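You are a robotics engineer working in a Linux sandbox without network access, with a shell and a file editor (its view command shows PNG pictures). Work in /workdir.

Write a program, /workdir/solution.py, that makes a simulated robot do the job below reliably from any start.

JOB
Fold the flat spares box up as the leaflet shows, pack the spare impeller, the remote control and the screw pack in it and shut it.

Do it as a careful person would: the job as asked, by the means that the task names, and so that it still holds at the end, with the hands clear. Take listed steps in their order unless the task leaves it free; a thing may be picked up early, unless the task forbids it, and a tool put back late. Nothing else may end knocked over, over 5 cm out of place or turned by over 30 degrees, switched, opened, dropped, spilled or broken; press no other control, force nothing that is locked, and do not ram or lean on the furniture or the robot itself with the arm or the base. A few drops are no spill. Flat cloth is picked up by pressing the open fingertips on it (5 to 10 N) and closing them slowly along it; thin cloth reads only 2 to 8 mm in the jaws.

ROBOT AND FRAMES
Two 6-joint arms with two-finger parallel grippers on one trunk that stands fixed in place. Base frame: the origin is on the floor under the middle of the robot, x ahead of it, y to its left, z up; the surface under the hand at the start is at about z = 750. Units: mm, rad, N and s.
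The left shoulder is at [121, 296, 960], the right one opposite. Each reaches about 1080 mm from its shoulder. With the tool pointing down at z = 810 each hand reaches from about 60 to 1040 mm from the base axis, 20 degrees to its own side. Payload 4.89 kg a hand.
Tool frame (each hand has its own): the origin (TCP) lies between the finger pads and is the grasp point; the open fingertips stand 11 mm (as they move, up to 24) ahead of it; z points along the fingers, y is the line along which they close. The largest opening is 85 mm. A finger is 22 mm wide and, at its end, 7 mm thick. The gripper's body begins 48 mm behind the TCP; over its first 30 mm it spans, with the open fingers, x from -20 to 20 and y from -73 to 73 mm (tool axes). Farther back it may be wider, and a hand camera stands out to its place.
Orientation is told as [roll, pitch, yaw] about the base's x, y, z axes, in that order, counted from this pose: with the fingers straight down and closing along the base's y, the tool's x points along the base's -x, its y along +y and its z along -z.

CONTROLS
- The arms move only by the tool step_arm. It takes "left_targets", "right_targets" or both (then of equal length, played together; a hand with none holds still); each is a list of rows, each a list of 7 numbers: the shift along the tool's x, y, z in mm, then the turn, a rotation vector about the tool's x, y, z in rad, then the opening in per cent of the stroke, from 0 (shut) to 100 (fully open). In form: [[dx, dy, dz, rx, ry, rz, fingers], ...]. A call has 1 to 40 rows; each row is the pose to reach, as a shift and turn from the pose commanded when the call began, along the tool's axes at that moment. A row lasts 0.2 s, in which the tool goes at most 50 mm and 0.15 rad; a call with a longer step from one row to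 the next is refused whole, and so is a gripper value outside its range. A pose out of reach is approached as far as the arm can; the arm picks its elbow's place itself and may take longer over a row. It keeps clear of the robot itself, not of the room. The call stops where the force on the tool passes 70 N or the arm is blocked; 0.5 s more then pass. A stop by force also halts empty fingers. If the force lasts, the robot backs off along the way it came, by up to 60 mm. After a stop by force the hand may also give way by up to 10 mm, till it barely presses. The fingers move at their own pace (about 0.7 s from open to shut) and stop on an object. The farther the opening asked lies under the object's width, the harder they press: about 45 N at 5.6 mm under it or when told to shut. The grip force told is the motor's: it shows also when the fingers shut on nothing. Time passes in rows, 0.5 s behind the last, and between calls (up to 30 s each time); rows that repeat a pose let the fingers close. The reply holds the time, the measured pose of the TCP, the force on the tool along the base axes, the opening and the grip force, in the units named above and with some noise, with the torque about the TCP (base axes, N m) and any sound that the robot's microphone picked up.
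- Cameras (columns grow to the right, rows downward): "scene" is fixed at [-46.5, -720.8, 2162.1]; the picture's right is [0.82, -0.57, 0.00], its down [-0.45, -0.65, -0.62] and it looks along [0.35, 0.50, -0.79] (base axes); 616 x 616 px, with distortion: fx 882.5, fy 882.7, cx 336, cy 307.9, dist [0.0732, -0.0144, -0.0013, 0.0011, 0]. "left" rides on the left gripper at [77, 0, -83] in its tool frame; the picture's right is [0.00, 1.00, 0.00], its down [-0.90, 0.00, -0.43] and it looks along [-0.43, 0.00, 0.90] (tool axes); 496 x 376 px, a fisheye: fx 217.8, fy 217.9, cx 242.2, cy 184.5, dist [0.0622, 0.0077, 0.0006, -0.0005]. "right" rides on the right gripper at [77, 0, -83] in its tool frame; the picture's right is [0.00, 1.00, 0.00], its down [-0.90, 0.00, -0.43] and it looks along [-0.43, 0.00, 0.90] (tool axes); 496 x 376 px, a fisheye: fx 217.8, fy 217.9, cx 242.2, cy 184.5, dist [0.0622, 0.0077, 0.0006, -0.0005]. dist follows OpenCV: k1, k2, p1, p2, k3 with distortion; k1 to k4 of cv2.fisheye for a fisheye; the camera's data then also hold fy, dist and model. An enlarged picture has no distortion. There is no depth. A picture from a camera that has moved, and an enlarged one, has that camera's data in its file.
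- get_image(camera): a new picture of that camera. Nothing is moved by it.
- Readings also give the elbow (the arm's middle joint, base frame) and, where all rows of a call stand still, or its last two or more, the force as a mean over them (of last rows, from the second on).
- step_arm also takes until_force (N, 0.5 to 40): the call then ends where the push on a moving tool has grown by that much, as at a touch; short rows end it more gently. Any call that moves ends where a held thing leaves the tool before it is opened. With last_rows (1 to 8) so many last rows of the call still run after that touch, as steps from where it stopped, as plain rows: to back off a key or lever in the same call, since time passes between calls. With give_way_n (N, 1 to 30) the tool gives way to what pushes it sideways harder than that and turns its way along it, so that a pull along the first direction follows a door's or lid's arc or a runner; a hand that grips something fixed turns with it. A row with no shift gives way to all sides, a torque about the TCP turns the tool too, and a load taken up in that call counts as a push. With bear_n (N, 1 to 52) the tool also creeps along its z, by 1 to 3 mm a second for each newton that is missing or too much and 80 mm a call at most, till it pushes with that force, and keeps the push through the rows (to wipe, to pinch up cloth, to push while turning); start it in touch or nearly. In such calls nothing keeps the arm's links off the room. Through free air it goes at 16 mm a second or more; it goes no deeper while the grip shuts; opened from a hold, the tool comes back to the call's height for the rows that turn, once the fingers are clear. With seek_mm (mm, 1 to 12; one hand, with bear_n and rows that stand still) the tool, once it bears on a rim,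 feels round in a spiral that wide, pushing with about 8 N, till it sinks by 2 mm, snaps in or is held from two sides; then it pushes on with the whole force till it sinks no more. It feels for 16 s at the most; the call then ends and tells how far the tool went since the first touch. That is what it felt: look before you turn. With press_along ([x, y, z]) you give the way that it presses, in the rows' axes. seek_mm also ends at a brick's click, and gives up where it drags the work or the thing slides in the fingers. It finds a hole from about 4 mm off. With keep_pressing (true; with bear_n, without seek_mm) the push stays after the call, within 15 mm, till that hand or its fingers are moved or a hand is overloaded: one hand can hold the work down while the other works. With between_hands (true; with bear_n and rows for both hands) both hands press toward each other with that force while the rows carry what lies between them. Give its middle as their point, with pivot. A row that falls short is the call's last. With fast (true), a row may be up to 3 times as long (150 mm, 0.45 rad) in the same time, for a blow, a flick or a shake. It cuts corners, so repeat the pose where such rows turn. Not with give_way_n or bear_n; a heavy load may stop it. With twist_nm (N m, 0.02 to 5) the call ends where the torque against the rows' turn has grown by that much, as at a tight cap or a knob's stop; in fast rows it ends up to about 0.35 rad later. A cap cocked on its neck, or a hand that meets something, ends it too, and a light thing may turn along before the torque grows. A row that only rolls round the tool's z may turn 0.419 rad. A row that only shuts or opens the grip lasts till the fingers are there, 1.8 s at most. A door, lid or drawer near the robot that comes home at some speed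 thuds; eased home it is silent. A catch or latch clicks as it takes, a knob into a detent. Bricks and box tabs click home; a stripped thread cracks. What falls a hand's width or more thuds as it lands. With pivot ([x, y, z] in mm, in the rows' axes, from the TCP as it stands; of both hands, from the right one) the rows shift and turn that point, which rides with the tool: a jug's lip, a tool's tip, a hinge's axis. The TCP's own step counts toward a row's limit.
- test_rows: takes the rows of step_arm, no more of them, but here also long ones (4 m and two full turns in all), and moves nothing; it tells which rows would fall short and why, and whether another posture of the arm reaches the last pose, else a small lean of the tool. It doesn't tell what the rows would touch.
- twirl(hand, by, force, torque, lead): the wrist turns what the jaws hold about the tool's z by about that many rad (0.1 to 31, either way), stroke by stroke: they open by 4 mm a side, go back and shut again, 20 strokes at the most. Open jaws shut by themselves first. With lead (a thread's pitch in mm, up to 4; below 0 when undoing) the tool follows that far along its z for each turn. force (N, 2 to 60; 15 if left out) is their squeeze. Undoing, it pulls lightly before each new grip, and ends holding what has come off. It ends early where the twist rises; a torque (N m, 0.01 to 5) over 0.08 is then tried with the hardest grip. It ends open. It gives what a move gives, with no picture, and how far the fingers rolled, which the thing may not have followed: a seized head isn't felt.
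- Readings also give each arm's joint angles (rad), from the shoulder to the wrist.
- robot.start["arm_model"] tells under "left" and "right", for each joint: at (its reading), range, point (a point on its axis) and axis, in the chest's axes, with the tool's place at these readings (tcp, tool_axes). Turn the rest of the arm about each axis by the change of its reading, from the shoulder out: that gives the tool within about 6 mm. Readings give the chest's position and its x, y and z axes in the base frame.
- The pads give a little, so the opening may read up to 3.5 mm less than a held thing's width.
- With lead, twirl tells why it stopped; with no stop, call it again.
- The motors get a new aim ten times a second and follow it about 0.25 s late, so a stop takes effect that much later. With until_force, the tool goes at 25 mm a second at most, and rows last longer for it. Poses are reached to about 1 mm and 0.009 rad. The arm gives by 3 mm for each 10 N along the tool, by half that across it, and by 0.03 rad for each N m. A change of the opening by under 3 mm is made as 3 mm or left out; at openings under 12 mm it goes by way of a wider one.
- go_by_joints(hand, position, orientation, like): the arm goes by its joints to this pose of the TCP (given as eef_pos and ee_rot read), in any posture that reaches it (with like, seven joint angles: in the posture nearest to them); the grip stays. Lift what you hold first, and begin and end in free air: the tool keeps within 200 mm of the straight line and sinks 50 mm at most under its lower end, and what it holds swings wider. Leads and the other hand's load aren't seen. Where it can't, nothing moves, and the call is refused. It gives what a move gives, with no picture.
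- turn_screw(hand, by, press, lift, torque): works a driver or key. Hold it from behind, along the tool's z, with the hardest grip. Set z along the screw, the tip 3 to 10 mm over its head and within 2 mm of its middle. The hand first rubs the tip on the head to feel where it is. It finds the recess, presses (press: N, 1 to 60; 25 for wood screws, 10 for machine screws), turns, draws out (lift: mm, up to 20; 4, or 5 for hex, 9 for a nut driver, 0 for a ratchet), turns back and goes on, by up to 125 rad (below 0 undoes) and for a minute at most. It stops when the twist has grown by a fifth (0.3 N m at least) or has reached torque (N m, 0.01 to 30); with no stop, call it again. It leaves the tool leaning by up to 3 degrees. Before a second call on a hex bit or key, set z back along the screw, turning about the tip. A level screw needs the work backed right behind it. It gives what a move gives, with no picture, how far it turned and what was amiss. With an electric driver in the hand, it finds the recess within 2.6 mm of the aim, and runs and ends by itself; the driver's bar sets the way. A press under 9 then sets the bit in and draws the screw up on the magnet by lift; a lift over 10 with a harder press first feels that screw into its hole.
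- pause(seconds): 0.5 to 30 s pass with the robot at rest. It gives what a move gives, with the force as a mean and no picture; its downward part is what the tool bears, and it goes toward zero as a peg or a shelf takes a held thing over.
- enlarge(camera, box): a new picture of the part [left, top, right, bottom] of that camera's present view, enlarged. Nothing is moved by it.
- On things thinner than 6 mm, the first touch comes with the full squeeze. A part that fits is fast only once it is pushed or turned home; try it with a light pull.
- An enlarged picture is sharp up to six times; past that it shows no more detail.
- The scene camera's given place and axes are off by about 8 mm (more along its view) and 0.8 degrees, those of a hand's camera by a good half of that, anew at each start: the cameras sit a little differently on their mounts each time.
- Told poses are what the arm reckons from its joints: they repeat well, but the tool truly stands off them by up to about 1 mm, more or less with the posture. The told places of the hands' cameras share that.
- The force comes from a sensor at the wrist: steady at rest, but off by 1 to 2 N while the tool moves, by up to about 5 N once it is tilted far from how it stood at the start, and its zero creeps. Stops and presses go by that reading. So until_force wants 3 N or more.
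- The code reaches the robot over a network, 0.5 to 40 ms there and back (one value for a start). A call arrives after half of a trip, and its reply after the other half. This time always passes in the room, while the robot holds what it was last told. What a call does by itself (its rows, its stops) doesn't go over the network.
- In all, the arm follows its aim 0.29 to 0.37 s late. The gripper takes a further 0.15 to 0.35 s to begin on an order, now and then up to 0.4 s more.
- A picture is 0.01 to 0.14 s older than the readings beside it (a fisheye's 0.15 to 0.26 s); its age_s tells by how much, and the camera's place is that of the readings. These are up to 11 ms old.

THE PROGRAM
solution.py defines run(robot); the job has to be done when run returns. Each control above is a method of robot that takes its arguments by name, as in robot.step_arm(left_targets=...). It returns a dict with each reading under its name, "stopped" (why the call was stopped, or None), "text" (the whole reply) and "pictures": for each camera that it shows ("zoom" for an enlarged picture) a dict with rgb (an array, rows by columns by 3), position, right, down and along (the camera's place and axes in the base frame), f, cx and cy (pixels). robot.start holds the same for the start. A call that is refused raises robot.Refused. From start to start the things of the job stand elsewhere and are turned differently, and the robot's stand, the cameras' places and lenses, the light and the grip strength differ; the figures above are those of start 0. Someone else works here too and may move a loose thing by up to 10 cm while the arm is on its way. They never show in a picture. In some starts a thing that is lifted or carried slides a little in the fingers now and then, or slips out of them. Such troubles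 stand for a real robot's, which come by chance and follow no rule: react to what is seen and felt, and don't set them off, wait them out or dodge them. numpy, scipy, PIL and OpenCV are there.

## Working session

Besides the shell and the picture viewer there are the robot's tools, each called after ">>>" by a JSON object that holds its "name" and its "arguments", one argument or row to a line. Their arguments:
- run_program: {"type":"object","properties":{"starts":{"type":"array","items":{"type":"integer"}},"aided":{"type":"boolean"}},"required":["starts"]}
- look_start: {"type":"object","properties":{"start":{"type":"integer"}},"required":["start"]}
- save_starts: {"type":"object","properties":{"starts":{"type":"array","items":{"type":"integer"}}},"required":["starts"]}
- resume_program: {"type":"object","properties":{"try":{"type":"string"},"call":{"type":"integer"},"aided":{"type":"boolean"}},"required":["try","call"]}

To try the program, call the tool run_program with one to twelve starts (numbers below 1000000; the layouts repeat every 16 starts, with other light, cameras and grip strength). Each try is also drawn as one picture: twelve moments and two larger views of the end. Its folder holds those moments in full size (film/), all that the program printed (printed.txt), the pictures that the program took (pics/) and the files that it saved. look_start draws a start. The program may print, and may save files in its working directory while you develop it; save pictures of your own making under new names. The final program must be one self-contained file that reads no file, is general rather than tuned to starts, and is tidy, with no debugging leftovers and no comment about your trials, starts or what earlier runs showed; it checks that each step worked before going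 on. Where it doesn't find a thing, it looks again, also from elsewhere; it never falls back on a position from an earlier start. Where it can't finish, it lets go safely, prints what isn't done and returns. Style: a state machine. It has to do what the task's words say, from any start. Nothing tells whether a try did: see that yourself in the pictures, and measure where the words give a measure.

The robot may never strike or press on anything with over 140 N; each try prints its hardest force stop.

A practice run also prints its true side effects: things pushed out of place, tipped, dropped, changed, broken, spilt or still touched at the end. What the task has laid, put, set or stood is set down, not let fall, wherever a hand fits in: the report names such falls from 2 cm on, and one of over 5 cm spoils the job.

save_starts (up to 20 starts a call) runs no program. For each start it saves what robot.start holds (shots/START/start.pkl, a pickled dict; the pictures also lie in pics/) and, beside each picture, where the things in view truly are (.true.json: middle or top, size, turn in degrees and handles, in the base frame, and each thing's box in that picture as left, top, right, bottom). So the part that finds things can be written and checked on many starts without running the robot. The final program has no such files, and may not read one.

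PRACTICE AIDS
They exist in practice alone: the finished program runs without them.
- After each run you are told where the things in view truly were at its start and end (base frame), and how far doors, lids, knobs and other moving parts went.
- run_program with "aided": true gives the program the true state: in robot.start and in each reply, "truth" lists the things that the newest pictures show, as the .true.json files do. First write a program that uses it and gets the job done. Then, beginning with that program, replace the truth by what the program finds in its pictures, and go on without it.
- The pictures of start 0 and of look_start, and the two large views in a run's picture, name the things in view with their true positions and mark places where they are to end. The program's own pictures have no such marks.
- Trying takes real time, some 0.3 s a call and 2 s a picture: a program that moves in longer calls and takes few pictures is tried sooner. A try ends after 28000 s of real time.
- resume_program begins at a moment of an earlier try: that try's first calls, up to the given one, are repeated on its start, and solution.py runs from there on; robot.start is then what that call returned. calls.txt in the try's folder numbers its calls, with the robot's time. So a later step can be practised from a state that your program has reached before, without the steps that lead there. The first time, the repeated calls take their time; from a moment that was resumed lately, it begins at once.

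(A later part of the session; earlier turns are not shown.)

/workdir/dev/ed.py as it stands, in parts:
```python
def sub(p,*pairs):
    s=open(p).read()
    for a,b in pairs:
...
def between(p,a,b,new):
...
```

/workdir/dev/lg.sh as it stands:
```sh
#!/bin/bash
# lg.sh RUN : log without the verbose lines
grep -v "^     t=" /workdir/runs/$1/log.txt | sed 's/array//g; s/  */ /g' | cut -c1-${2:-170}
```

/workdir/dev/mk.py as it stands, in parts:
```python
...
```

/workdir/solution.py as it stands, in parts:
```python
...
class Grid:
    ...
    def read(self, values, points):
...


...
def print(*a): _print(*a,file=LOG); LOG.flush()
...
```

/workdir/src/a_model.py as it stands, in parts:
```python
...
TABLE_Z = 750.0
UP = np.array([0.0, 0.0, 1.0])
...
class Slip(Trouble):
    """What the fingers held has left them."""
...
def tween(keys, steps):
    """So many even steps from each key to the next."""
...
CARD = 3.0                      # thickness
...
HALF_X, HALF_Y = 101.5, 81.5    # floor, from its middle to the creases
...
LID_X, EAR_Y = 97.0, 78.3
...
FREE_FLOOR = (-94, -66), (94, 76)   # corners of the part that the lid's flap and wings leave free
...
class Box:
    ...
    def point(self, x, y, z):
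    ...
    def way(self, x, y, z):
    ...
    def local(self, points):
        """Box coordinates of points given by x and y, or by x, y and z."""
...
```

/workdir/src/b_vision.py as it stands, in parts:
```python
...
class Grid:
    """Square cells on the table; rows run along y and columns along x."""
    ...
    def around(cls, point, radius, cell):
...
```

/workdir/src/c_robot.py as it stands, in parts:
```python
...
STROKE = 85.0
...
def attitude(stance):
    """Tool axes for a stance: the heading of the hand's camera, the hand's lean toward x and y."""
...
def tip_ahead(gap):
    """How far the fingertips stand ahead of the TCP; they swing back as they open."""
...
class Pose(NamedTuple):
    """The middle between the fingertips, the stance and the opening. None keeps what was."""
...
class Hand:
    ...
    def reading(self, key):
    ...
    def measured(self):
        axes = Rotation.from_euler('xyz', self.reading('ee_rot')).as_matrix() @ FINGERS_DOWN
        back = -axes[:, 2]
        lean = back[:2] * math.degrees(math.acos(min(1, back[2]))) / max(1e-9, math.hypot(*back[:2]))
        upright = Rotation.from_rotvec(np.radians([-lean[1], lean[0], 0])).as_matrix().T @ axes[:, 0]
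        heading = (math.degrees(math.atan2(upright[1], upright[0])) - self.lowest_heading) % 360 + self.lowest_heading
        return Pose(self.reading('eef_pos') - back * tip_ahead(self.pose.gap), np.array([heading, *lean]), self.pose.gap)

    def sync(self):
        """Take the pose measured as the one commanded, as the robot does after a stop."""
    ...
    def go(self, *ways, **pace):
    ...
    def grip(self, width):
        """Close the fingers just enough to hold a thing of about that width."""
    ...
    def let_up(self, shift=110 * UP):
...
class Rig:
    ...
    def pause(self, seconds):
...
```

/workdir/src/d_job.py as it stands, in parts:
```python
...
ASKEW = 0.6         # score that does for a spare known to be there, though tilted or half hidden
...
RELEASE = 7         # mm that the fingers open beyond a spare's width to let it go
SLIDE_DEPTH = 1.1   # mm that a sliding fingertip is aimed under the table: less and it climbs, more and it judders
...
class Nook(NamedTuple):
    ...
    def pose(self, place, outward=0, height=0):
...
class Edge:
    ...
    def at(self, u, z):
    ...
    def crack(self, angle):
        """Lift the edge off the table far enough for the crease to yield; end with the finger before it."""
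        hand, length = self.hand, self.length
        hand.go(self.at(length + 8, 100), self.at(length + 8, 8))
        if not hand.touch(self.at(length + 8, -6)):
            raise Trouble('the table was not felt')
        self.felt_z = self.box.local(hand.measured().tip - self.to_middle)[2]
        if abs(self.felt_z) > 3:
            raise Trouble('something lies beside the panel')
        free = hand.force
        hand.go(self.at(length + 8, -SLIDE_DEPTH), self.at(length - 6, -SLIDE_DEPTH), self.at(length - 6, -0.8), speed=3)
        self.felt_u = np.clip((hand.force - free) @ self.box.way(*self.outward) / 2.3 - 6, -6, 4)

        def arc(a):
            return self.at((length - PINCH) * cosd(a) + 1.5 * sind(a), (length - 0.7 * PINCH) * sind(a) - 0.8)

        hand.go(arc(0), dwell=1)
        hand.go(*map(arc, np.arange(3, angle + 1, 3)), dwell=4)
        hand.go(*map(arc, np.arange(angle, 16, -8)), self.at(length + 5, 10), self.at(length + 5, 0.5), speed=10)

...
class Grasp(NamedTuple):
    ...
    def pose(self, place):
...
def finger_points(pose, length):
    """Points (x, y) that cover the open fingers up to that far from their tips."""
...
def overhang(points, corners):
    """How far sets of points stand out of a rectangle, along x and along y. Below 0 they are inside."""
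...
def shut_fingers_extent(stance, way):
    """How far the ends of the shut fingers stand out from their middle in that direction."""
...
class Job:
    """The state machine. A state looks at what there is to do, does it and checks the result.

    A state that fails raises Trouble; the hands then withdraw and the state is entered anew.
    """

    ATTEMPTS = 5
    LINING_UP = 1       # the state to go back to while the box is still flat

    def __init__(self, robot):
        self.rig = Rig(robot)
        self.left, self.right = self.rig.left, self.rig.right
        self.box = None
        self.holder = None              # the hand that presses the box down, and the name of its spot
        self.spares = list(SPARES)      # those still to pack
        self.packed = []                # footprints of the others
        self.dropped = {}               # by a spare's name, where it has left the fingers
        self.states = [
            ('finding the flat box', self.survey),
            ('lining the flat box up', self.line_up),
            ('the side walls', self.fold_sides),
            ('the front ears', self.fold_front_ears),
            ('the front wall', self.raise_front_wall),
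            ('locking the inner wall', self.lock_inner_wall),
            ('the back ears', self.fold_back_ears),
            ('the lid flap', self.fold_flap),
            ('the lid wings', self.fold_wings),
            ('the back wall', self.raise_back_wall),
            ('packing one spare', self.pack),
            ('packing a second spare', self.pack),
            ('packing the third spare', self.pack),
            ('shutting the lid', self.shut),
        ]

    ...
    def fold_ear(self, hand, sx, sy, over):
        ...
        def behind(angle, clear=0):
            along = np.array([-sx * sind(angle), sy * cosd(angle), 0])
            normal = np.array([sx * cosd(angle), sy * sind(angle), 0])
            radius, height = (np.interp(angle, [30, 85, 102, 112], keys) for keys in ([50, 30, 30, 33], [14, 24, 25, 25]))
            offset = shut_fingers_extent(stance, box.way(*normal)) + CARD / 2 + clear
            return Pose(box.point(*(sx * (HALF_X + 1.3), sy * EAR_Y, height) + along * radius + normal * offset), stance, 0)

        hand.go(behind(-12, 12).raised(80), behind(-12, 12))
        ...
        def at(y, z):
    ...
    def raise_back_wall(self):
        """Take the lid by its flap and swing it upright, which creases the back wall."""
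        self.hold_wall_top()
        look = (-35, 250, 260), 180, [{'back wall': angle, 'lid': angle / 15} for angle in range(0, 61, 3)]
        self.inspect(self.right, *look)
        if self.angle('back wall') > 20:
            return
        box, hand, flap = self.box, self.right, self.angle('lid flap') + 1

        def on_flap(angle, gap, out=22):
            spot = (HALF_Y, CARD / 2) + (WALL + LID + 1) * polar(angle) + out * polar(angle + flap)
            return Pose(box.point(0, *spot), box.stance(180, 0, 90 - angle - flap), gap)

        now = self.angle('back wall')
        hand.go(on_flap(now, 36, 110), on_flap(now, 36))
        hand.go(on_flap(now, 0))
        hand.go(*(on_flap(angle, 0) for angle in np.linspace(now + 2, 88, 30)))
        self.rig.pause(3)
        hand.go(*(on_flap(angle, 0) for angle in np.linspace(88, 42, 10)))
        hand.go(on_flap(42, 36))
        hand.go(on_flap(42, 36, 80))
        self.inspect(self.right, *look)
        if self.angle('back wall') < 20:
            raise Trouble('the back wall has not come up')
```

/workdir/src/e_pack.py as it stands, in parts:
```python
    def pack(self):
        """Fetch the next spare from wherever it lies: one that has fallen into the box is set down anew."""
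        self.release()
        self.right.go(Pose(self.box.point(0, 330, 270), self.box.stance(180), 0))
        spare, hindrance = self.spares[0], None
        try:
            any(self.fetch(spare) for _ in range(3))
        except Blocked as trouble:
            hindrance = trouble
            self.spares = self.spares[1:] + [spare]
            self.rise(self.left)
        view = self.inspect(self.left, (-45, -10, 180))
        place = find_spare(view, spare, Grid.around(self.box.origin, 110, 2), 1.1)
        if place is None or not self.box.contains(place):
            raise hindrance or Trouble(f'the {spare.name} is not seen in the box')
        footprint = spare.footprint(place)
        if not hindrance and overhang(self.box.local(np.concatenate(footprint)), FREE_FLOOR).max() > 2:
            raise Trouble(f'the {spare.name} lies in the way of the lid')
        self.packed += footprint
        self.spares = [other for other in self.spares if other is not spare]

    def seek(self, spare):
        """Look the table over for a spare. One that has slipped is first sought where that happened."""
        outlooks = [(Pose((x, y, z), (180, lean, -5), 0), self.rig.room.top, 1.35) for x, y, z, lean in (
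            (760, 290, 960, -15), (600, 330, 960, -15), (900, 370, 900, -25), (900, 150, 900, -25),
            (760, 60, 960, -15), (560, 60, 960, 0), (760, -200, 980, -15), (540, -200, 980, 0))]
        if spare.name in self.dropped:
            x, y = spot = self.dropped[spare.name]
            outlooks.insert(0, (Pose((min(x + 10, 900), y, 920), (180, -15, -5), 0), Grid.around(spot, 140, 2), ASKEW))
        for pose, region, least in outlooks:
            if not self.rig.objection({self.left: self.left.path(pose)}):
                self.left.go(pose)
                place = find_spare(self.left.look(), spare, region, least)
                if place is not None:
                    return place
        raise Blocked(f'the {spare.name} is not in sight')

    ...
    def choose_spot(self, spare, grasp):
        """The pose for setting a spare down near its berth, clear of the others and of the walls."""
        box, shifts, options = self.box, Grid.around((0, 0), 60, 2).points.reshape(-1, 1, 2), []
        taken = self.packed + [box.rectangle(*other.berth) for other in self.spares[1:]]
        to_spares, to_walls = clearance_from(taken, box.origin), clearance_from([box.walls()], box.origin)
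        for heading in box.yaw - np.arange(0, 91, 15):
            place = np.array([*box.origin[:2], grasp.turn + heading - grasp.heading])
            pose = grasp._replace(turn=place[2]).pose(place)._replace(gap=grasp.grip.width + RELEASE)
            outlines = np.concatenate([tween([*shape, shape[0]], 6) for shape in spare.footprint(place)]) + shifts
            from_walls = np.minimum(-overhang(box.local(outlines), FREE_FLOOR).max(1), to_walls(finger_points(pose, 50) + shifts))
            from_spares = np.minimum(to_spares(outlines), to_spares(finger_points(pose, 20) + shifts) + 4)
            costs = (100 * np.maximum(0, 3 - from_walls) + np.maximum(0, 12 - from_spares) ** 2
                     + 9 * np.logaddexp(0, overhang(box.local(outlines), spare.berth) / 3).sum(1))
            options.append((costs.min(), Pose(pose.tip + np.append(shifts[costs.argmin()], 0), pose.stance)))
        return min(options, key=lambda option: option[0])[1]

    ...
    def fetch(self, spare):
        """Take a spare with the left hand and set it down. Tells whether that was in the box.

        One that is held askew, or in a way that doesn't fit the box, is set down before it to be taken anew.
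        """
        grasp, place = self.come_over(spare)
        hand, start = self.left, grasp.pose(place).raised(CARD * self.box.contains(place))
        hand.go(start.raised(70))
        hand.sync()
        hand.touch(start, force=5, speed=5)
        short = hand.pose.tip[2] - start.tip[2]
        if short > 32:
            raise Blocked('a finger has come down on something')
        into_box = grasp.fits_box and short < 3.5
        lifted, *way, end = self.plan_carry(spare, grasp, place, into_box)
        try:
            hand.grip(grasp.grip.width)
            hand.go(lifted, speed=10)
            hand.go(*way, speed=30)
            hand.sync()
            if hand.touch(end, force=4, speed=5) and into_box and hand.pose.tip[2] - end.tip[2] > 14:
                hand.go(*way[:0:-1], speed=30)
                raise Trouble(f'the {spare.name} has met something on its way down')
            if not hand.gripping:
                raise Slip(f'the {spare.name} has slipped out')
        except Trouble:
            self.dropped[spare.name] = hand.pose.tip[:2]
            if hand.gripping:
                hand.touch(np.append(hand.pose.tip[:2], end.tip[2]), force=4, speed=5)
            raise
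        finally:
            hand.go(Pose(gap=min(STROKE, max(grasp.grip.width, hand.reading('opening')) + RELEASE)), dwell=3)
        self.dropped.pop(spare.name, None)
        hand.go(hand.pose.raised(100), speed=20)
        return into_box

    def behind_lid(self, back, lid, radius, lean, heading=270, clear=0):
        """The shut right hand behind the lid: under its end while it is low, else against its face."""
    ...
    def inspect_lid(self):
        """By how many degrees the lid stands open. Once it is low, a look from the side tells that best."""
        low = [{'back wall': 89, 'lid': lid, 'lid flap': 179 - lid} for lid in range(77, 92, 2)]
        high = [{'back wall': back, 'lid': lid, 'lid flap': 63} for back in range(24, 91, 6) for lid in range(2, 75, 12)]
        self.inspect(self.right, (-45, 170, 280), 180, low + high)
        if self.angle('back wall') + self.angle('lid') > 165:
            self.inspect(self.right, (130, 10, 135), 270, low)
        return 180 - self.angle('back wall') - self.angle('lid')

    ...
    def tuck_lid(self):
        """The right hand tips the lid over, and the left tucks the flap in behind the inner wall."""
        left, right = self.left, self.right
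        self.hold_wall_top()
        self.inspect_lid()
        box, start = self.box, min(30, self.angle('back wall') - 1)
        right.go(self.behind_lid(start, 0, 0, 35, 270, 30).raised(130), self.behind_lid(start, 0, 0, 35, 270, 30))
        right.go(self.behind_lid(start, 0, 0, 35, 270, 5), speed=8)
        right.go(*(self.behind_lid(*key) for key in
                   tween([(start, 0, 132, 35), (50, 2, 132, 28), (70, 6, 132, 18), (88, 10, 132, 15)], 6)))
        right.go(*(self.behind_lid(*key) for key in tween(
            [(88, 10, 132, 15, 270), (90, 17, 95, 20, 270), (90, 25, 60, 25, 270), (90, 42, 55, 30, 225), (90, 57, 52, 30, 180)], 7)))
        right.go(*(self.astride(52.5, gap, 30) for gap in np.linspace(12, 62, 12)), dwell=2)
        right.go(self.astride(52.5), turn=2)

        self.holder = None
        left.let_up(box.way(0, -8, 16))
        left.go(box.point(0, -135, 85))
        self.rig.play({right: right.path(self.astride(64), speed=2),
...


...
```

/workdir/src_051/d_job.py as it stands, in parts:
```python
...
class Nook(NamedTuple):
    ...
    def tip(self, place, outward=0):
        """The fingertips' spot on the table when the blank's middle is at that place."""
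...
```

View /workdir/v.png

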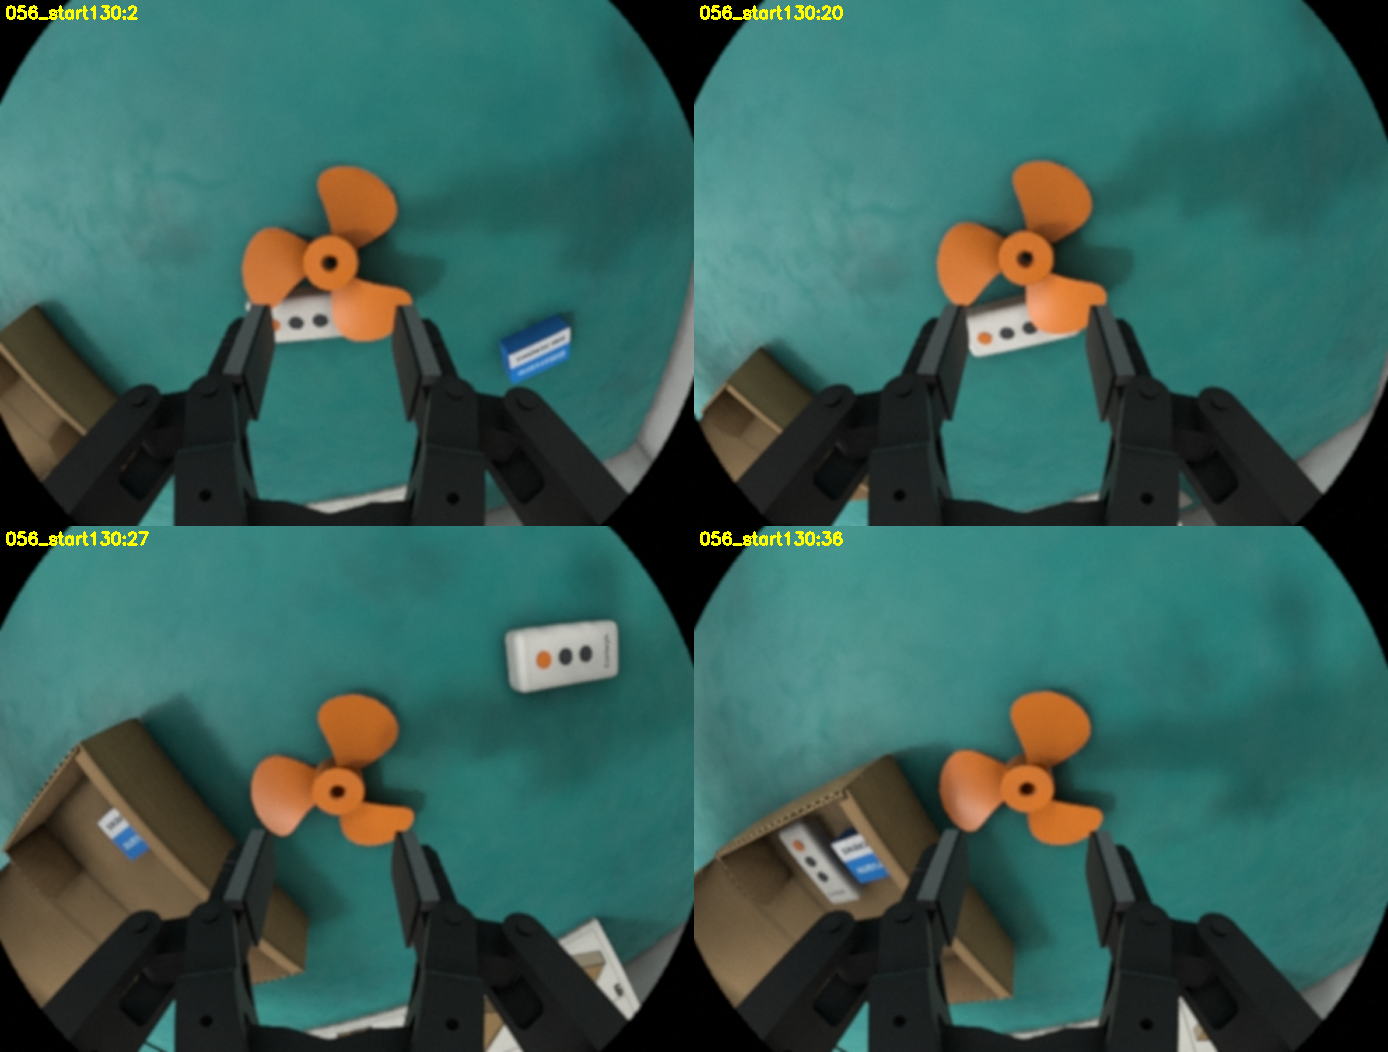

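```bash
cd /workdir && python3 dev/mk.py first=13 run=055_start17 verb=shut && dev/lg.sh 055_start17 220 | tail -22
```

```text
resume at call 362
 remote #49 1.71 [721. 114.5 85.5] true[722.0, 115.0, 758.0] -94.0 tilt0
 remote #50 1.76 [722. 115. 85.5] true[722.0, 115.0, 758.0] -94.0 tilt0
 inspect #51 t=652 [ 620.6 -121.7 180. ] err[0.6 0.3 0. ] ag1.00
 remote #51 1.76 [ 571.1 -151.7 90. ] true[571.0, -151.0, 761.0] -90.0 tilt0
== packing the third spare t=652 call=343
 screw #52 1.63 [656. 329. 165.5] true[656.0, 328.0, 760.0] 76.0 tilt0
 screw #53 1.72 [655. 329. 167.] true[656.0, 328.0, 760.0] 76.0 tilt0
 inspect #54 t=691 [ 620.5 -122. 180. ] err[0.5 0. 0. ] ag1.00
 screw #54 1.54 [574. -86.5 0. ] true[573.0, -87.0, 763.0] -90.0 tilt0
== shutting the lid t=691 call=362
 inspect #55 t=702 [ 620.3 -122. 180. ] err[ 0.3 -0. 0. ] ag1.00
 play: stopped in row 3 (right hand): the held thing left the tool; [('left', ([620.3, 28. , 870. ]), ([90., -0., 25.]))] g
 ! stopped in row 3 (right hand): the held thing left the tool; the commanded pose is now the measured one
shutting the lid: stopped in row 3 (right hand): the held thing left the tool; the commanded pose is now the measured one
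 low agreement 0.63 #57
 low agreement 0.51 #57
 low agreement 0.51 #57
 low agreement 0.63 #57
 find_bo #57 t=748 [ 620.3 -122. 180. ] err[-0.7 -1. 0. ] ag0.63 bw=30/87 lid=0/85 lf=63/92 lbe=85/89 rbe=85/89
== shutting the lid t=748 call=392
 inspect #58 t=760 [ 621. -121.5 179.9] err[ 0. 0.5 -0.1] ag1.00 bw=88/87 lid=91/88 lf=88/90
The box is folded, packed and shut.
```

>>> {"name": "resume_program", "arguments": {
  "try": "055_start17",
  "call": 362,
  "aided": true
}}

```text
start 17: the program ran to its end; ended at 774 s after 40 calls; force stops 0; side effects: none; picture: runs/057_start17/film.png
truly, at the start (base frame, mm): flat spares box middle [530.0, -34.0, 751.0], turned 23.0 degrees; spare impeller middle [832.0, 288.0, 760.0], turned 40.0 degrees; flat spares box inside top [529.0, -33.0, 753.0], turned 23.0 degrees; remote control middle [722.0, 115.0, 758.0], turned -94.0 degrees; screw pack middle [656.0, 328.0, 760.0], turned 76.0 degrees; flat spares box right front ear middle [690.0, -83.0, 751.0], turned to -0.0 degrees (shut 90.0, open 0.0); flat spares box wall top middle [584.0, -161.0, 751.0], turned to -0.0 degrees (shut 90.0, open 0.0); flat spares box front wall middle [572.0, -134.0, 751.0], turned to -0.0 degrees (shut 90.0, open 0.0); flat spares box inner wall middle [596.0, -188.0, 751.0], turned to -0.0 degrees (shut 90.0, open 0.0); flat spares box right side middle [647.0, 16.0, 751.0], turned to 0.0 degrees (shut 90.0, open 0.0); flat spares box left front ear middle [454.0, -183.0, 751.0], turned to -0.0 degrees (shut 90.0, open 0.0); leaflet middle [938.0, -59.0, 883.0], turned -90.0 degrees; flat spares box right back ear middle [605.0, 115.0, 751.0], turned to 0.0 degrees (shut 90.0, open 0.0); flat spares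 box lid flap middle [408.0, 251.0, 751.0], turned to 0.0 degrees (shut 90.0, open 0.0); flat spares box left side middle [412.0, -85.0, 751.0], turned to 0.0 degrees (shut 90.0, open 0.0); flat spares box back wall middle [487.0, 65.0, 751.0], turned to -0.0 degrees (shut 90.0, open 0.0)
truly, at the end (base frame, mm): flat spares box middle [621.0, -122.0, 751.0], turned -180.0 degrees; spare impeller middle [660.0, -134.0, 763.0], turned -8.0 degrees; flat spares box inside top [621.0, -123.0, 753.0], turned -180.0 degrees; remote control middle [572.0, -151.0, 761.0], turned -90.0 degrees; screw pack middle [573.0, -87.0, 763.0], turned -90.0 degrees; flat spares box back wall middle [621.0, -203.0, 778.0], turned to 89.8 degrees (shut 90.0, open 0.0); flat spares box right back ear middle [548.0, -200.0, 778.0], turned to 89.6 degrees (shut 90.0, open 0.0); flat spares box left back ear middle [693.0, -200.0, 778.0], turned to 89.6 degrees (shut 90.0, open 0.0); flat spares box lid middle [621.0, -127.0, 801.0], turned to 92.7 degrees (shut 90.0, open 0.0); flat spares box right lid wing middle [525.0, -124.0, 781.0], turned to 93.1 degrees (shut 90.0, open 0.0); flat spares box left lid wing middle [717.0, -124.0, 781.0], turned to 92.8 degrees (shut 90.0, open 0.0); flat spares box right side middle [519.0, -122.0, 778.0], turned to 89.5 degrees (shut 90.0, open 0.0); flat spares box left side middle [722.0, -122.0, 778.0], turned to 89.5 degrees (shut 90.0, open 0.0); flat spares box wall top middle [621.0, -43.0, 805.0], turned to 80.0 degrees (shut 90.0, open 0.0); flat spares box front wall middle [621.0, -40.0, 778.0], turned to 89.6 degrees (shut 90.0, open 0.0); flat spares box inner wall middle [621.0, -47.0, 780.0], turned to 99.1 degrees (shut 90.0,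 open 0.0)
truly, parts that move: flat spares box right front ear turns from 90 (shut) to 0 (open) degrees: -0 at the start, -27.9 to 137.9 on the way, 89.6 at the end; flat spares box wall top turns from 90 (shut) to 0 (open) degrees: -0 at the start, -0 to 80 on the way, 80 at the end; flat spares box front wall turns from 90 (shut) to 0 (open) degrees: -0 at the start, -0 to 90.9 on the way, 89.6 at the end; flat spares box inner wall turns from 90 (shut) to 0 (open) degrees: -0 at the start, -0 to 119 on the way, 99.1 at the end; flat spares box right side turns from 90 (shut) to 0 (open) degrees: 0 at the start, 0 to 146.8 on the way, 89.5 at the end; flat spares box left front ear turns from 90 (shut) to 0 (open) degrees: -0 at the start, -27.9 to 137.2 on the way, 89.6 at the end; flat spares box right back ear turns from 90 (shut) to 0 (open) degrees: 0 at the start, -27.9 to 146.1 on the way, 89.6 at the end; flat spares box lid flap turns from 90 (shut) to 0 (open) degrees: 0 at the start, 0 to 111.6 on the way, 87.5 at the end
```

```bash
cd /workdir && sed 's/array//g; s/  */ /g' runs/057_start17/log.txt | cut -c1-190; python3 dev/mk.py first=13 run=055_start17 call=388 snap=55 verb=shut; sed -n 384,393p runs/055_start17/calls.txt | cut -c1-140
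```

```text
== shutting the lid t=691 call=362
 t=692 r [-45.4 169.8 280. ] F[0.7 0.3 0.6] g0/26
 inspect #1 t=694 [ 620.2 -121.9 180. ] err[0.2 0.1 0. ] ag1.00 fw=89/90 wt=83/80 iw=97/99 bw=30/30 lf=63/63 ls=89/89 llw=93/93 lfe=90/90 lbe=85/84 rs=89/89 rlw=94 rfe=90/90 rbe=85
 t=698 l [ 0.1 -71.4 114.6] F[-1.4 -0.3 -0.7] g0/26
 t=698 l [ 0.2 -71.5 75.8] F[-1.8 0.5 -0.7] g0/26
 t=700 l [ 0.5 -71.4 64.6] F[-1.2 -0.2 -0.2] g0/22
 t=702 l [ 0.4 -71.7 64.3] F[ 3.6 -0.1 22.2] g0/22
 t=703 r [-44.5 169.7 279.7] F[0.4 0.3 0.5] g0/26
 inspect #2 t=704 [ 620.4 -121.9 180. ] err[ 0.4 0.1 -0. ] ag1.00
 t=709 r [ -0.2 282.8 53.8] F[ 0. -0.3 -0.9] g0/26
 t=710 r [ -0.8 262.3 67.9] F[-0.1 0.2 -1.4] g0/26
 t=715 r [ 0.1 76.9 187.1] F[ 0.7 1.1 -0.4] g0/22
 t=721 r [ 0.9 43.6 90.9] F[1.9 1.8 1.3] g0/26
 t=724 r [ 0.5 66.4 69.3] F[ 0.7 -0.2 1.5] g62/0
 t=727 r [ 0.2 62. 62.8] F[1.1 0.3 0.2] g62/1
 t=728 l [ 1.4 -79.3 66.2] F[-1.6 -0. -1.3] g0/26
 t=729 l [ -1. -135.2 86. ] F[-1.3 0.2 -1.4] g0/26
 t=730 r [-0.4 59.9 56.8] F[-1.1 0.6 0.7] g62/1 l [ -0.1 -102.1 113.6] F[-1. -0.2 -0.5] g0/26
 t=733 l [ -0.4 -73.2 83.7] F[-2.4 -3.9 0.1] g0/22
 t=736 r [-0.5 58.1 49.1] F[0.4 3. 7. ] g63/2 l [ 0.5 -80.3 63.2] F[-1.1 -3.6 0.2] g0/22
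 t=739 l [ -0.3 -149.6 121.1] F[-1.5 -0.6 -0.8] g0/26
 t=740 r [-0.4 57.4 43.3] F[0.4 0.4 2.7] g62/1
 t=741 r [-0.2 57.6 39.9] F[ 0.3 -0.8 2.3] g63/2
 t=742 r [-0.2 57.3 37. ] F[ 0.9 -0.5 3.2] g63/2
 t=751 r [ 0. 63. 47.9] F[ 0.4 -0.5 -1.7] g62/0
 t=754 r [ -0.4 251. 280.5] F[ 0.3 -0.1 -1.3] g62/0
 t=759 r [-45.6 169.8 280.5] F[1. 0.5 0.5] g0/24
 inspect #3 t=760 [ 621. -121.5 180. ] err[-0. 0.5 0. ] ag1.00 bw=89/30 lid=87/93 lf=92/88
 t=764 r [131. 10.4 135.6] F[0.7 0.4 0.6] g0/24
 inspect #4 t=765 [ 620.5 -120.9 180.1] err[-0.5 1.1 0.1] ag1.00 lid=91/93 lf=88/88
 t=766 l [ -0.3 -160.6 147.6] F[-1.4 -0.6 -1. ] g0/26
 t=766 l [ -0.7 -160.6 157. ] F[-1.1 -0.6 -1. ] g0/26
 t=770 l [ 0.1 -351.2 270.7] F[ 0.2 -0.2 0.3] g0/26
 t=773 r [ 0.5 208.4 270.6] F[ 0.9 -0.3 0.4] g0/24
 t=774 l [ -0. -350.9 270.7] F[-0.3 -0.7 0.4] g0/26
The box is folded, packed and shut.
resume at call 388
384 738.7 s step_arm
385 740.0 s step_arm
386 743.4 s step_arm
387 745.1 s step_arm
388 745.9 s step_arm
389 747.0 s pause
390 747.0 s get_image
391 748.1 s pause
392 748.1 s get_image
393 754.4 s step_arm
```

>>> {"name": "resume_program", "arguments": {
  "try": "055_start17",
  "call": 388,
  "aided": true
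}}

```text
start 17: the program ran to its end; ended at 792 s after 24 calls; force stops 0; side effects: none; picture: runs/058_start17/film.png
truly, at the start (base frame, mm): flat spares box middle [530.0, -34.0, 751.0], turned 23.0 degrees; spare impeller middle [832.0, 288.0, 760.0], turned 40.0 degrees; flat spares box inside top [529.0, -33.0, 753.0], turned 23.0 degrees; remote control middle [722.0, 115.0, 758.0], turned -94.0 degrees; screw pack middle [656.0, 328.0, 760.0], turned 76.0 degrees; flat spares box right front ear middle [690.0, -83.0, 751.0], turned to -0.0 degrees (shut 90.0, open 0.0); flat spares box wall top middle [584.0, -161.0, 751.0], turned to -0.0 degrees (shut 90.0, open 0.0); flat spares box front wall middle [572.0, -134.0, 751.0], turned to -0.0 degrees (shut 90.0, open 0.0); flat spares box inner wall middle [596.0, -188.0, 751.0], turned to -0.0 degrees (shut 90.0, open 0.0); flat spares box right side middle [647.0, 16.0, 751.0], turned to 0.0 degrees (shut 90.0, open 0.0); flat spares box left front ear middle [454.0, -183.0, 751.0], turned to -0.0 degrees (shut 90.0, open 0.0); leaflet middle [938.0, -59.0, 883.0], turned -90.0 degrees; flat spares box right back ear middle [605.0, 115.0, 751.0], turned to 0.0 degrees (shut 90.0, open 0.0); flat spares box lid flap middle [408.0, 251.0, 751.0], turned to 0.0 degrees (shut 90.0, open 0.0); flat spares box left side middle [412.0, -85.0, 751.0], turned to 0.0 degrees (shut 90.0, open 0.0); flat spares box back wall middle [487.0, 65.0, 751.0], turned to -0.0 degrees (shut 90.0, open 0.0)
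truly, at the end (base frame, mm): flat spares box middle [621.0, -120.0, 751.0], turned -180.0 degrees; spare impeller middle [660.0, -133.0, 763.0], turned -8.0 degrees; flat spares box inside top [621.0, -122.0, 753.0], turned -180.0 degrees; remote control middle [572.0, -150.0, 761.0], turned -90.0 degrees; screw pack middle [573.0, -86.0, 763.0], turned -90.0 degrees; flat spares box back wall middle [621.0, -203.0, 778.0], turned to 88.0 degrees (shut 90.0, open 0.0); flat spares box right back ear middle [549.0, -199.0, 778.0], turned to 89.5 degrees (shut 90.0, open 0.0); flat spares box left back ear middle [693.0, -199.0, 778.0], turned to 89.5 degrees (shut 90.0, open 0.0); flat spares box lid middle [621.0, -127.0, 802.0], turned to 93.8 degrees (shut 90.0, open 0.0); flat spares box right lid wing middle [525.0, -125.0, 782.0], turned to 92.8 degrees (shut 90.0, open 0.0); flat spares box left lid wing middle [717.0, -124.0, 782.0], turned to 92.5 degrees (shut 90.0, open 0.0); flat spares box right side middle [519.0, -121.0, 778.0], turned to 89.6 degrees (shut 90.0, open 0.0); flat spares box left side middle [722.0, -120.0, 778.0], turned to 89.6 degrees (shut 90.0, open 0.0); flat spares box wall top middle [620.0, -42.0, 805.0], turned to 80.0 degrees (shut 90.0, open 0.0); flat spares box front wall middle [620.0, -38.0, 778.0], turned to 89.6 degrees (shut 90.0, open 0.0); flat spares box inner wall middle [620.0, -46.0, 780.0], turned to 99.1 degrees (shut 90.0, open 0.0)
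truly, parts that move: flat spares box right front ear turns from 90 (shut) to 0 (open) degrees: -0 at the start, -0 to 89.6 on the way, 89.6 at the end; flat spares box wall top turns from 90 (shut) to 0 (open) degrees: -0 at the start, -0 to 80 on the way, 80 at the end; flat spares box front wall turns from 90 (shut) to 0 (open) degrees: -0 at the start, -0 to 89.8 on the way, 89.6 at the end; flat spares box inner wall turns from 90 (shut) to 0 (open) degrees: -0 at the start, -0 to 99.1 on the way, 99.1 at the end; flat spares box right side turns from 90 (shut) to 0 (open) degrees: 0 at the start, 0 to 89.6 on the way, 89.6 at the end; flat spares box left front ear turns from 90 (shut) to 0 (open) degrees: -0 at the start, -0 to -0 on the way, -0 at the end; flat spares box right back ear turns from 90 (shut) to 0 (open) degrees: 0 at the start, 0 to 90 on the way, 89.5 at the end; flat spares box lid flap turns from 90 (shut) to 0 (open) degrees: 0 at the start, 0 to 103.5 on the way, 86.1 at the end
```

```bash
cd /workdir; sed 's/array//g; s/  */ /g' runs/058_start17/log.txt | cut -c1-190; cat dev/h4.py; ls runs | tail -22 | tr '\n' ' '
```

```text
== shutting the lid t=746 call=388
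 t=747 r [-44.4 170.4 279.4] F[ 0.5 -0.2 0. ] g0/24
 inspect #1 t=748 [ 620.8 -121.4 180. ] err[-0.2 -0.4 -0. ] ag1.00 fw=90 wt=83/80 iw=97/99 bw=88/87 lid=85/85 lf=94/92 ls=90/89 llw=94/92 lfe=90 lbe=85/89 rs=89/89 rlw=94/93 rfe=90 rbe=85/89
 t=752 r [129.8 10.2 135.1] F[0.5 0.1 0.6] g0/24
 inspect #2 t=753 [ 620.8 -120.8 180.1] err[-0.2 0.2 0.1] ag1.00
 t=757 r [ 0.7 62. 76.5] F[ 0.2 -0.2 -0.7] g62/0
 t=760 r [ 0.3 56.3 46.5] F[-1.3 2.5 1.8] g62/1
 t=761 r [ 0.3 55.7 43.7] F[-0.2 0.4 3.2] g63/2
 t=762 r [ 0.5 55.7 40.1] F[-0.4 -0.4 2.9] g62/2
 t=763 r [ 0.3 55.6 37.7] F[0.2 0.2 3.6] g62/2
 t=772 r [ 0.1 61.9 47.8] F[-0.2 -0.8 -1.4] g62/0
 t=774 r [ -0.2 250.9 278.3] F[-0.1 -0.3 -1.5] g62/0
 t=780 r [-45.1 171.2 278.9] F[0.6 0.2 0.2] g0/26
 inspect #3 t=781 [ 620.9 -120.2 180.1] err[-0.1 -0.2 0.1] ag1.00 lid=87/94 lf=92/86
 t=786 r [130.6 9.8 135.3] F[0.6 0.4 0.4] g0/26
 inspect #4 t=787 [ 620.7 -119.7 180.2] err[-0.3 0.3 0.2] ag1.00 lid=91/94 lf=88/86
 t=788 l [ -0.1 -349.6 269.8] F[0. 0.2 1. ] g0/25
 t=791 r [ -0.3 210.8 269.3] F[ 0.5 -0.1 0.1] g0/26
 t=792 l [ -0.1 -349.6 269.8] F[-0.1 0. 0.7] g0/26
The box is folded, packed and shut.
def hook(j):
    j.dropped['spare impeller']=j.left.pose.tip[:2]; j.withdraw()
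048_start17 048_start22 048_start25 049_start17 050_start25 051_start16 051_start17 051_start24 051_start25 051_start27 051_start30 054_start24 054_start25 055_start130 055_start16 055_start17 055_start24 055_start28 055_start31 056_start130 057_start17 058_start17 
```

View /workdir/runs/058_start17/film.png

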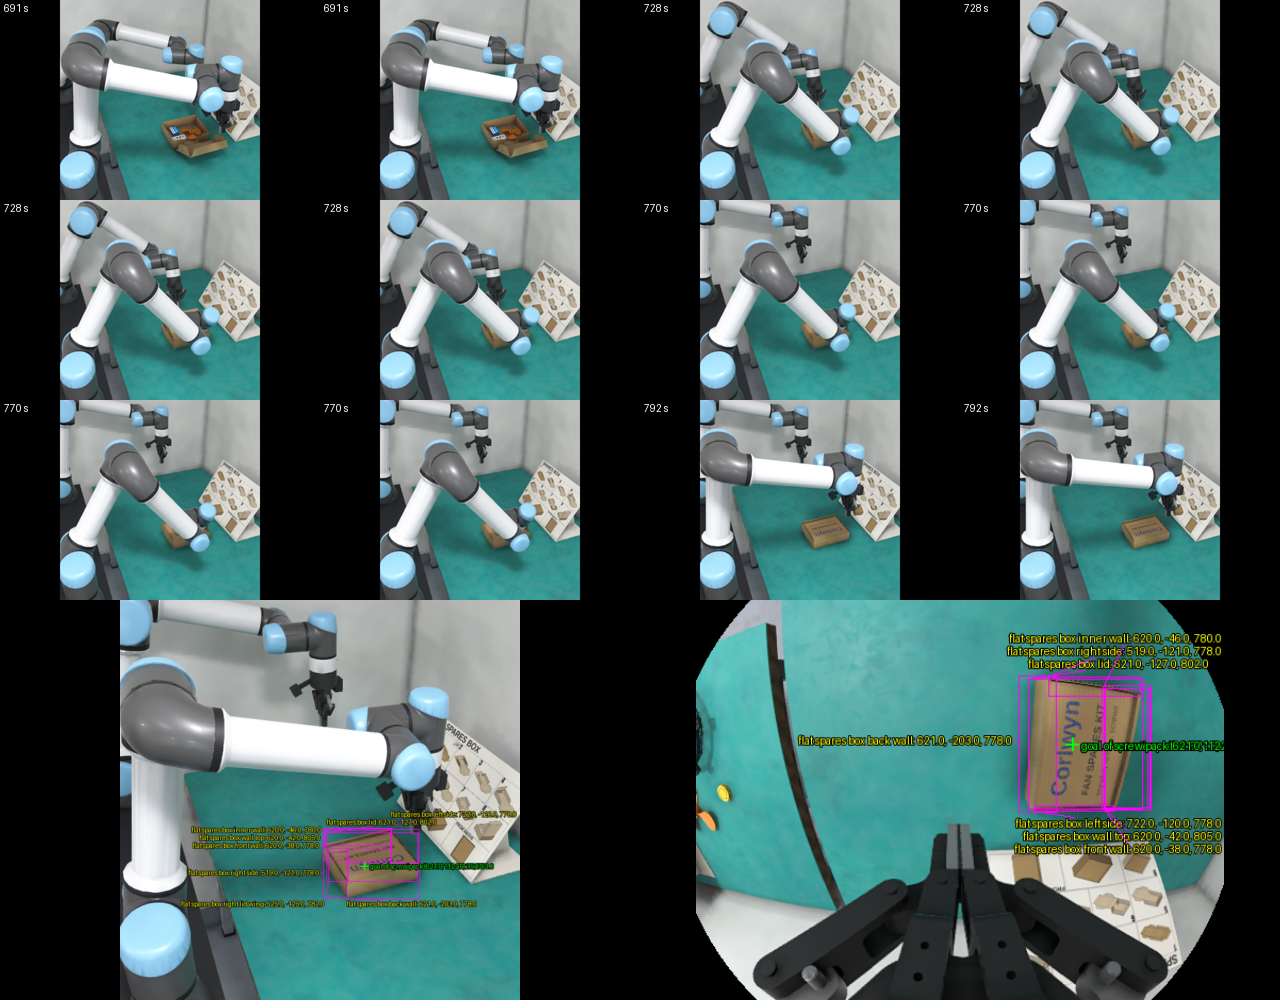

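```bash
cd /workdir && cp -r src src_058 && awk 'length>120 {print FILENAME":"FNR": "length}' src/*.py; cat dev/ed.py; python3 -m pyflakes --version 2>&1 | head -1; python3 dev/mk.py final; python3 - <<'E'
import ast,re,collections
s=open('/workdir/solution.py').read(); t=ast.parse(s)
names=set()
for n in ast.walk(t):
    if isinstance(n,(ast.FunctionDef,ast.ClassDef)): names.add(n.name)
    if isinstance(n,ast.Name) and isinstance(n.ctx,ast.Store): names.add(n.id)
    if isinstance(n,ast.Attribute) and isinstance(n.ctx,ast.Store): names.add(n.attr)
    if isinstance(n,ast.alias): names.add(n.asname or n.name)
print([n for n in names if len(re.findall(r'\b'+n+r'\b',s))<2])
E
```

```text
src/c_robot.py:124: 121
src/d_job.py:78: 121
src/d_job.py:446: 122
src/d_job.py:448: 124
src/e_pack.py:65: 130
src/e_pack.py:165: 121
src/e_pack.py:204: 134
def sub(p,*pairs):
    s=open(p).read()
    for a,b in pairs:
        assert s.count(a)==1,(p,a,s.count(a)); s=s.replace(a,b)
    open(p,'w').write(s)
def between(p,a,b,new):
    s=open(p).read(); i=s.index(a); j=s.index(b,i); open(p,'w').write(s[:i]+new+s[j:])
python3.13: No module named pyflakes
[]
```

```bash
cd /workdir && python3 - <<'E'
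exec(open('dev/ed.py').read())
sub('src/c_robot.py',
("""        return Pose(self.reading('eef_pos') - back * tip_ahead(self.pose.gap), np.array([heading, *lean]), self.pose.gap)
""","""        tip = self.reading('eef_pos') - back * tip_ahead(self.pose.gap)
        return Pose(tip, np.array([heading, *lean]), self.pose.gap)
"""))
sub('src/d_job.py',
("""        hand.go(self.at(length + 8, -SLIDE_DEPTH), self.at(length - 6, -SLIDE_DEPTH), self.at(length - 6, -0.8), speed=3)
""","""        hand.go(*(self.at(length + u, -SLIDE_DEPTH) for u in (8, -6)), self.at(length - 6, -0.8), speed=3)
"""),
("""            radius, height = (np.interp(angle, [30, 85, 102, 112], keys) for keys in ([50, 30, 30, 33], [14, 24, 25, 25]))
            offset = shut_fingers_extent(stance, box.way(*normal)) + CARD / 2 + clear
            return Pose(box.point(*(sx * (HALF_X + 1.3), sy * EAR_Y, height) + along * radius + normal * offset), stance, 0)
""","""            radius = np.interp(angle, [30, 85, 102, 112], [50, 30, 30, 33])
            crease = sx * (HALF_X + 1.3), sy * EAR_Y, np.interp(angle, [30, 85, 102], [14, 24, 25])
            offset = shut_fingers_extent(stance, box.way(*normal)) + CARD / 2 + clear
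            return Pose(box.point(*(crease + along * radius + normal * offset)), stance, 0)
"""),
("    ATTEMPTS = 5\n","    ATTEMPTS = 6\n"),
("""        self.dropped = {}               # by a spare's name, where it has left the fingers
""","""        self.left_at = {}               # by a spare's name, where it has left the fingers on its way
"""),
("""        hand.sync()
        height = hand.pose.tip[2] - TABLE_Z
        if height < 130:
            hand.let_up(-attitude(hand.pose.stance)[:, 2] * 30)
            hand.let_up(UP * (130 - height))
""","""        hand.sync()
        height = hand.pose.tip[2] - TABLE_Z
        if height < 230:
            hand.let_up(-attitude(hand.pose.stance)[:, 2] * 30)
        if height < 130:
            hand.let_up(UP * (130 - height))
"""),
("""        hand.go(on_flap(now, 0))
        hand.go(*(on_flap(angle, 0) for angle in np.linspace(now + 2, 88, 30)))
        self.rig.pause(3)
        hand.go(*(on_flap(angle, 0) for angle in np.linspace(88, 42, 10)))
        hand.go(on_flap(42, 36))
        hand.go(on_flap(42, 36, 80))
""","""        try:
            hand.go(on_flap(now, 0))
            hand.go(*(on_flap(angle, 0) for angle in np.linspace(now + 2, 88, 30)))
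            self.rig.pause(3)
            hand.go(*(on_flap(angle, 0) for angle in np.linspace(88, 42, 10)))
        finally:
            hand.go(Pose(gap=36))
        hand.go(on_flap(42, 36, 80))
"""))
s=open('src/e_pack.py').read().replace('self.dropped','self.left_at'); open('src/e_pack.py','w').write(s)
sub('src/e_pack.py',
("""            any(self.fetch(spare) for _ in range(3))
""","""            for _ in range(3):
                if self.fetch(spare):
                    break
"""),
("""            from_walls = np.minimum(-overhang(box.local(outlines), FREE_FLOOR).max(1), to_walls(finger_points(pose, 50) + shifts))
""","""            from_walls = np.minimum(-overhang(box.local(outlines), FREE_FLOOR).max(1),
                                    to_walls(finger_points(pose, 50) + shifts))
"""),
("""        except Trouble:
            self.left_at[spare.name] = hand.pose.tip[:2]
            if hand.gripping:""","""        except Trouble:
            if hand.gripping:"""),
("""        finally:
            hand.go(Pose(gap=min(STROKE, max(grasp.grip.width, hand.reading('opening')) + RELEASE)), dwell=3)
        self.left_at.pop(spare.name, None)
""","""        finally:
            self.left_at[spare.name] = hand.pose.tip[:2]
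            hand.go(Pose(gap=min(STROKE, max(grasp.grip.width, hand.reading('opening')) + RELEASE)), dwell=3)
"""),
("""        high = [{'back wall': back, 'lid': lid, 'lid flap': 63} for back in range(24, 91, 6) for lid in range(2, 75, 12)]
""","""        high = [{'back wall': back, 'lid': lid, 'lid flap': 63}
                for back in range(24, 91, 6) for lid in range(2, 75, 12)]
"""),
("""        right.go(*(self.behind_lid(*key) for key in
                   tween([(start, 0, 132, 35), (50, 2, 132, 28), (70, 6, 132, 18), (88, 10, 132, 15)], 6)))
        right.go(*(self.behind_lid(*key) for key in tween(
            [(88, 10, 132, 15, 270), (90, 17, 95, 20, 270), (90, 25, 60, 25, 270), (90, 42, 55, 30, 225), (90, 57, 52, 30, 180)], 7)))
""","""        rising = [(start, 0, 132, 35), (50, 2, 132, 28), (70, 6, 132, 18), (88, 10, 132, 15)]
        right.go(*(self.behind_lid(*key) for key in tween(rising, 6)))
        tipping = [(88, 10, 132, 15, 270), (90, 17, 95, 20, 270), (90, 25, 60, 25, 270),
                   (90, 42, 55, 30, 225), (90, 57, 52, 30, 180)]
        right.go(*(self.behind_lid(*key) for key in tween(tipping, 7)))
"""))
E
awk 'length>120 {print FILENAME":"FNR": "length}' src/*.py
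cat > dev/h5.py <<'E'
def hook(j):
    # each spare is fetched twice: the second time out of the box
    old=j.fetch; done=set()
    def fetch(spare):
        r=old(spare)
        if r and spare.name not in done:
            done.add(spare.name); raise Slip('pretended')
        return r
    j.fetch=fetch
E
python3 dev/mk.py first=10 last=13 run=055_start17 verb=pack hook=dev/h5.py
```

```text
resume at call 306
```

```bash
cd /workdir && python3 - <<'E'
exec(open('dev/ed.py').read())
between('src/e_pack.py','    def seek(self, spare):','        for pose, region, least in outlooks:','''    def seek(self, spare):
        """Look the table over for a spare. One that has left the fingers is sought there first and last."""
        outlooks = [(Pose((x, y, z), (180, lean, -5), 0), self.rig.room.top, 1.35) for x, y, z, lean in (
            (760, 290, 960, -15), (600, 330, 960, -15), (900, 370, 900, -25), (900, 150, 900, -25),
            (760, 60, 960, -15), (560, 60, 960, 0), (760, -200, 980, -15), (540, -200, 980, 0))]
        if spare.name in self.left_at:
            x, y = spot = self.left_at[spare.name]
            there = Pose((min(x + 10, 900), y, 920), (180, -15, -5), 0), Grid.around(spot, 140, 2)
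            outlooks = [(*there, 1.2), *outlooks, (*there, ASKEW)]
''')
E
python3 dev/mk.py first=10 last=13 run=055_start17 verb=pack hook=dev/h5.py
```

```text
resume at call 306
```

>>> {"name": "resume_program", "arguments": {
  "try": "055_start17",
  "call": 306,
  "aided": true
}}

```text
start 17: the program ran to its end; ended at 895 s after 185 calls; force stops 0; side effects: none; picture: runs/059_start17/film.png
truly, at the start (base frame, mm): flat spares box middle [530.0, -34.0, 751.0], turned 23.0 degrees; spare impeller middle [832.0, 288.0, 760.0], turned 40.0 degrees; flat spares box inside top [529.0, -33.0, 753.0], turned 23.0 degrees; remote control middle [722.0, 115.0, 758.0], turned -94.0 degrees; screw pack middle [656.0, 328.0, 760.0], turned 76.0 degrees; flat spares box right front ear middle [690.0, -83.0, 751.0], turned to -0.0 degrees (shut 90.0, open 0.0); flat spares box wall top middle [584.0, -161.0, 751.0], turned to -0.0 degrees (shut 90.0, open 0.0); flat spares box front wall middle [572.0, -134.0, 751.0], turned to -0.0 degrees (shut 90.0, open 0.0); flat spares box inner wall middle [596.0, -188.0, 751.0], turned to -0.0 degrees (shut 90.0, open 0.0); flat spares box right side middle [647.0, 16.0, 751.0], turned to 0.0 degrees (shut 90.0, open 0.0); flat spares box left front ear middle [454.0, -183.0, 751.0], turned to -0.0 degrees (shut 90.0, open 0.0); leaflet middle [938.0, -59.0, 883.0], turned -90.0 degrees; flat spares box right back ear middle [605.0, 115.0, 751.0], turned to 0.0 degrees (shut 90.0, open 0.0); flat spares box lid flap middle [408.0, 251.0, 751.0], turned to 0.0 degrees (shut 90.0, open 0.0); flat spares box left side middle [412.0, -85.0, 751.0], turned to 0.0 degrees (shut 90.0, open 0.0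); flat spares box back wall middle [487.0, 65.0, 751.0], turned to -0.0 degrees (shut 90.0, open 0.0)
truly, at the end (base frame, mm): flat spares box middle [620.0, -121.0, 751.0], turned -180.0 degrees; spare impeller middle [660.0, -132.0, 763.0], turned -10.0 degrees; flat spares box inside top [620.0, -123.0, 753.0], turned -180.0 degrees; remote control middle [567.0, -153.0, 761.0], turned -90.0 degrees; screw pack middle [573.0, -87.0, 763.0], turned -89.0 degrees; flat spares box lid flap middle [620.0, -381.0, 877.0], turned to 62.8 degrees (shut 90.0, open 0.0); flat spares box lid middle [620.0, -315.0, 816.0], turned to -0.7 degrees (shut 90.0, open 0.0); flat spares box right lid wing middle [524.0, -308.0, 836.0], turned to 93.1 degrees (shut 90.0, open 0.0); flat spares box left lid wing middle [716.0, -308.0, 836.0], turned to 92.8 degrees (shut 90.0, open 0.0); flat spares box back wall middle [620.0, -226.0, 765.0], turned to 30.5 degrees (shut 90.0, open 0.0); flat spares box right back ear middle [547.0, -202.0, 779.0], turned to 85.8 degrees (shut 90.0, open 0.0); flat spares box left back ear middle [693.0, -203.0, 779.0], turned to 84.4 degrees (shut 90.0, open 0.0); flat spares box right side middle [518.0, -121.0, 778.0], turned to 88.8 degrees (shut 90.0, open 0.0); flat spares box left side middle [722.0, -121.0, 778.0], turned to 88.8 degrees (shut 90.0, open 0.0); flat spares box wall top middle [620.0, -43.0, 805.0], turned to 80.0 degrees (shut 90.0, open 0.0); flat spares box front wall middle [620.0, -40.0, 778.0], turned to 89.5 degrees (shut 90.0, open 0.0)
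truly, parts that move: flat spares box right front ear turns from 90 (shut) to 0 (open) degrees: -0 at the start, -27.9 to 137.9 on the way, 89.6 at the end; flat spares box wall top turns from 90 (shut) to 0 (open) degrees: -0 at the start, -0 to 80 on the way, 80 at the end; flat spares box front wall turns from 90 (shut) to 0 (open) degrees: -0 at the start, -0 to 90.9 on the way, 89.5 at the end; flat spares box inner wall turns from 90 (shut) to 0 (open) degrees: -0 at the start, -0 to 119 on the way, 99.1 at the end; flat spares box right side turns from 90 (shut) to 0 (open) degrees: 0 at the start, 0 to 146.8 on the way, 88.8 at the end; flat spares box left front ear turns from 90 (shut) to 0 (open) degrees: -0 at the start, -27.9 to 137.2 on the way, 89.6 at the end; flat spares box right back ear turns from 90 (shut) to 0 (open) degrees: 0 at the start, -27.9 to 146.1 on the way, 85.8 at the end; flat spares box lid flap turns from 90 (shut) to 0 (open) degrees: 0 at the start, 0 to 111.6 on the way, 62.8 at the end
```

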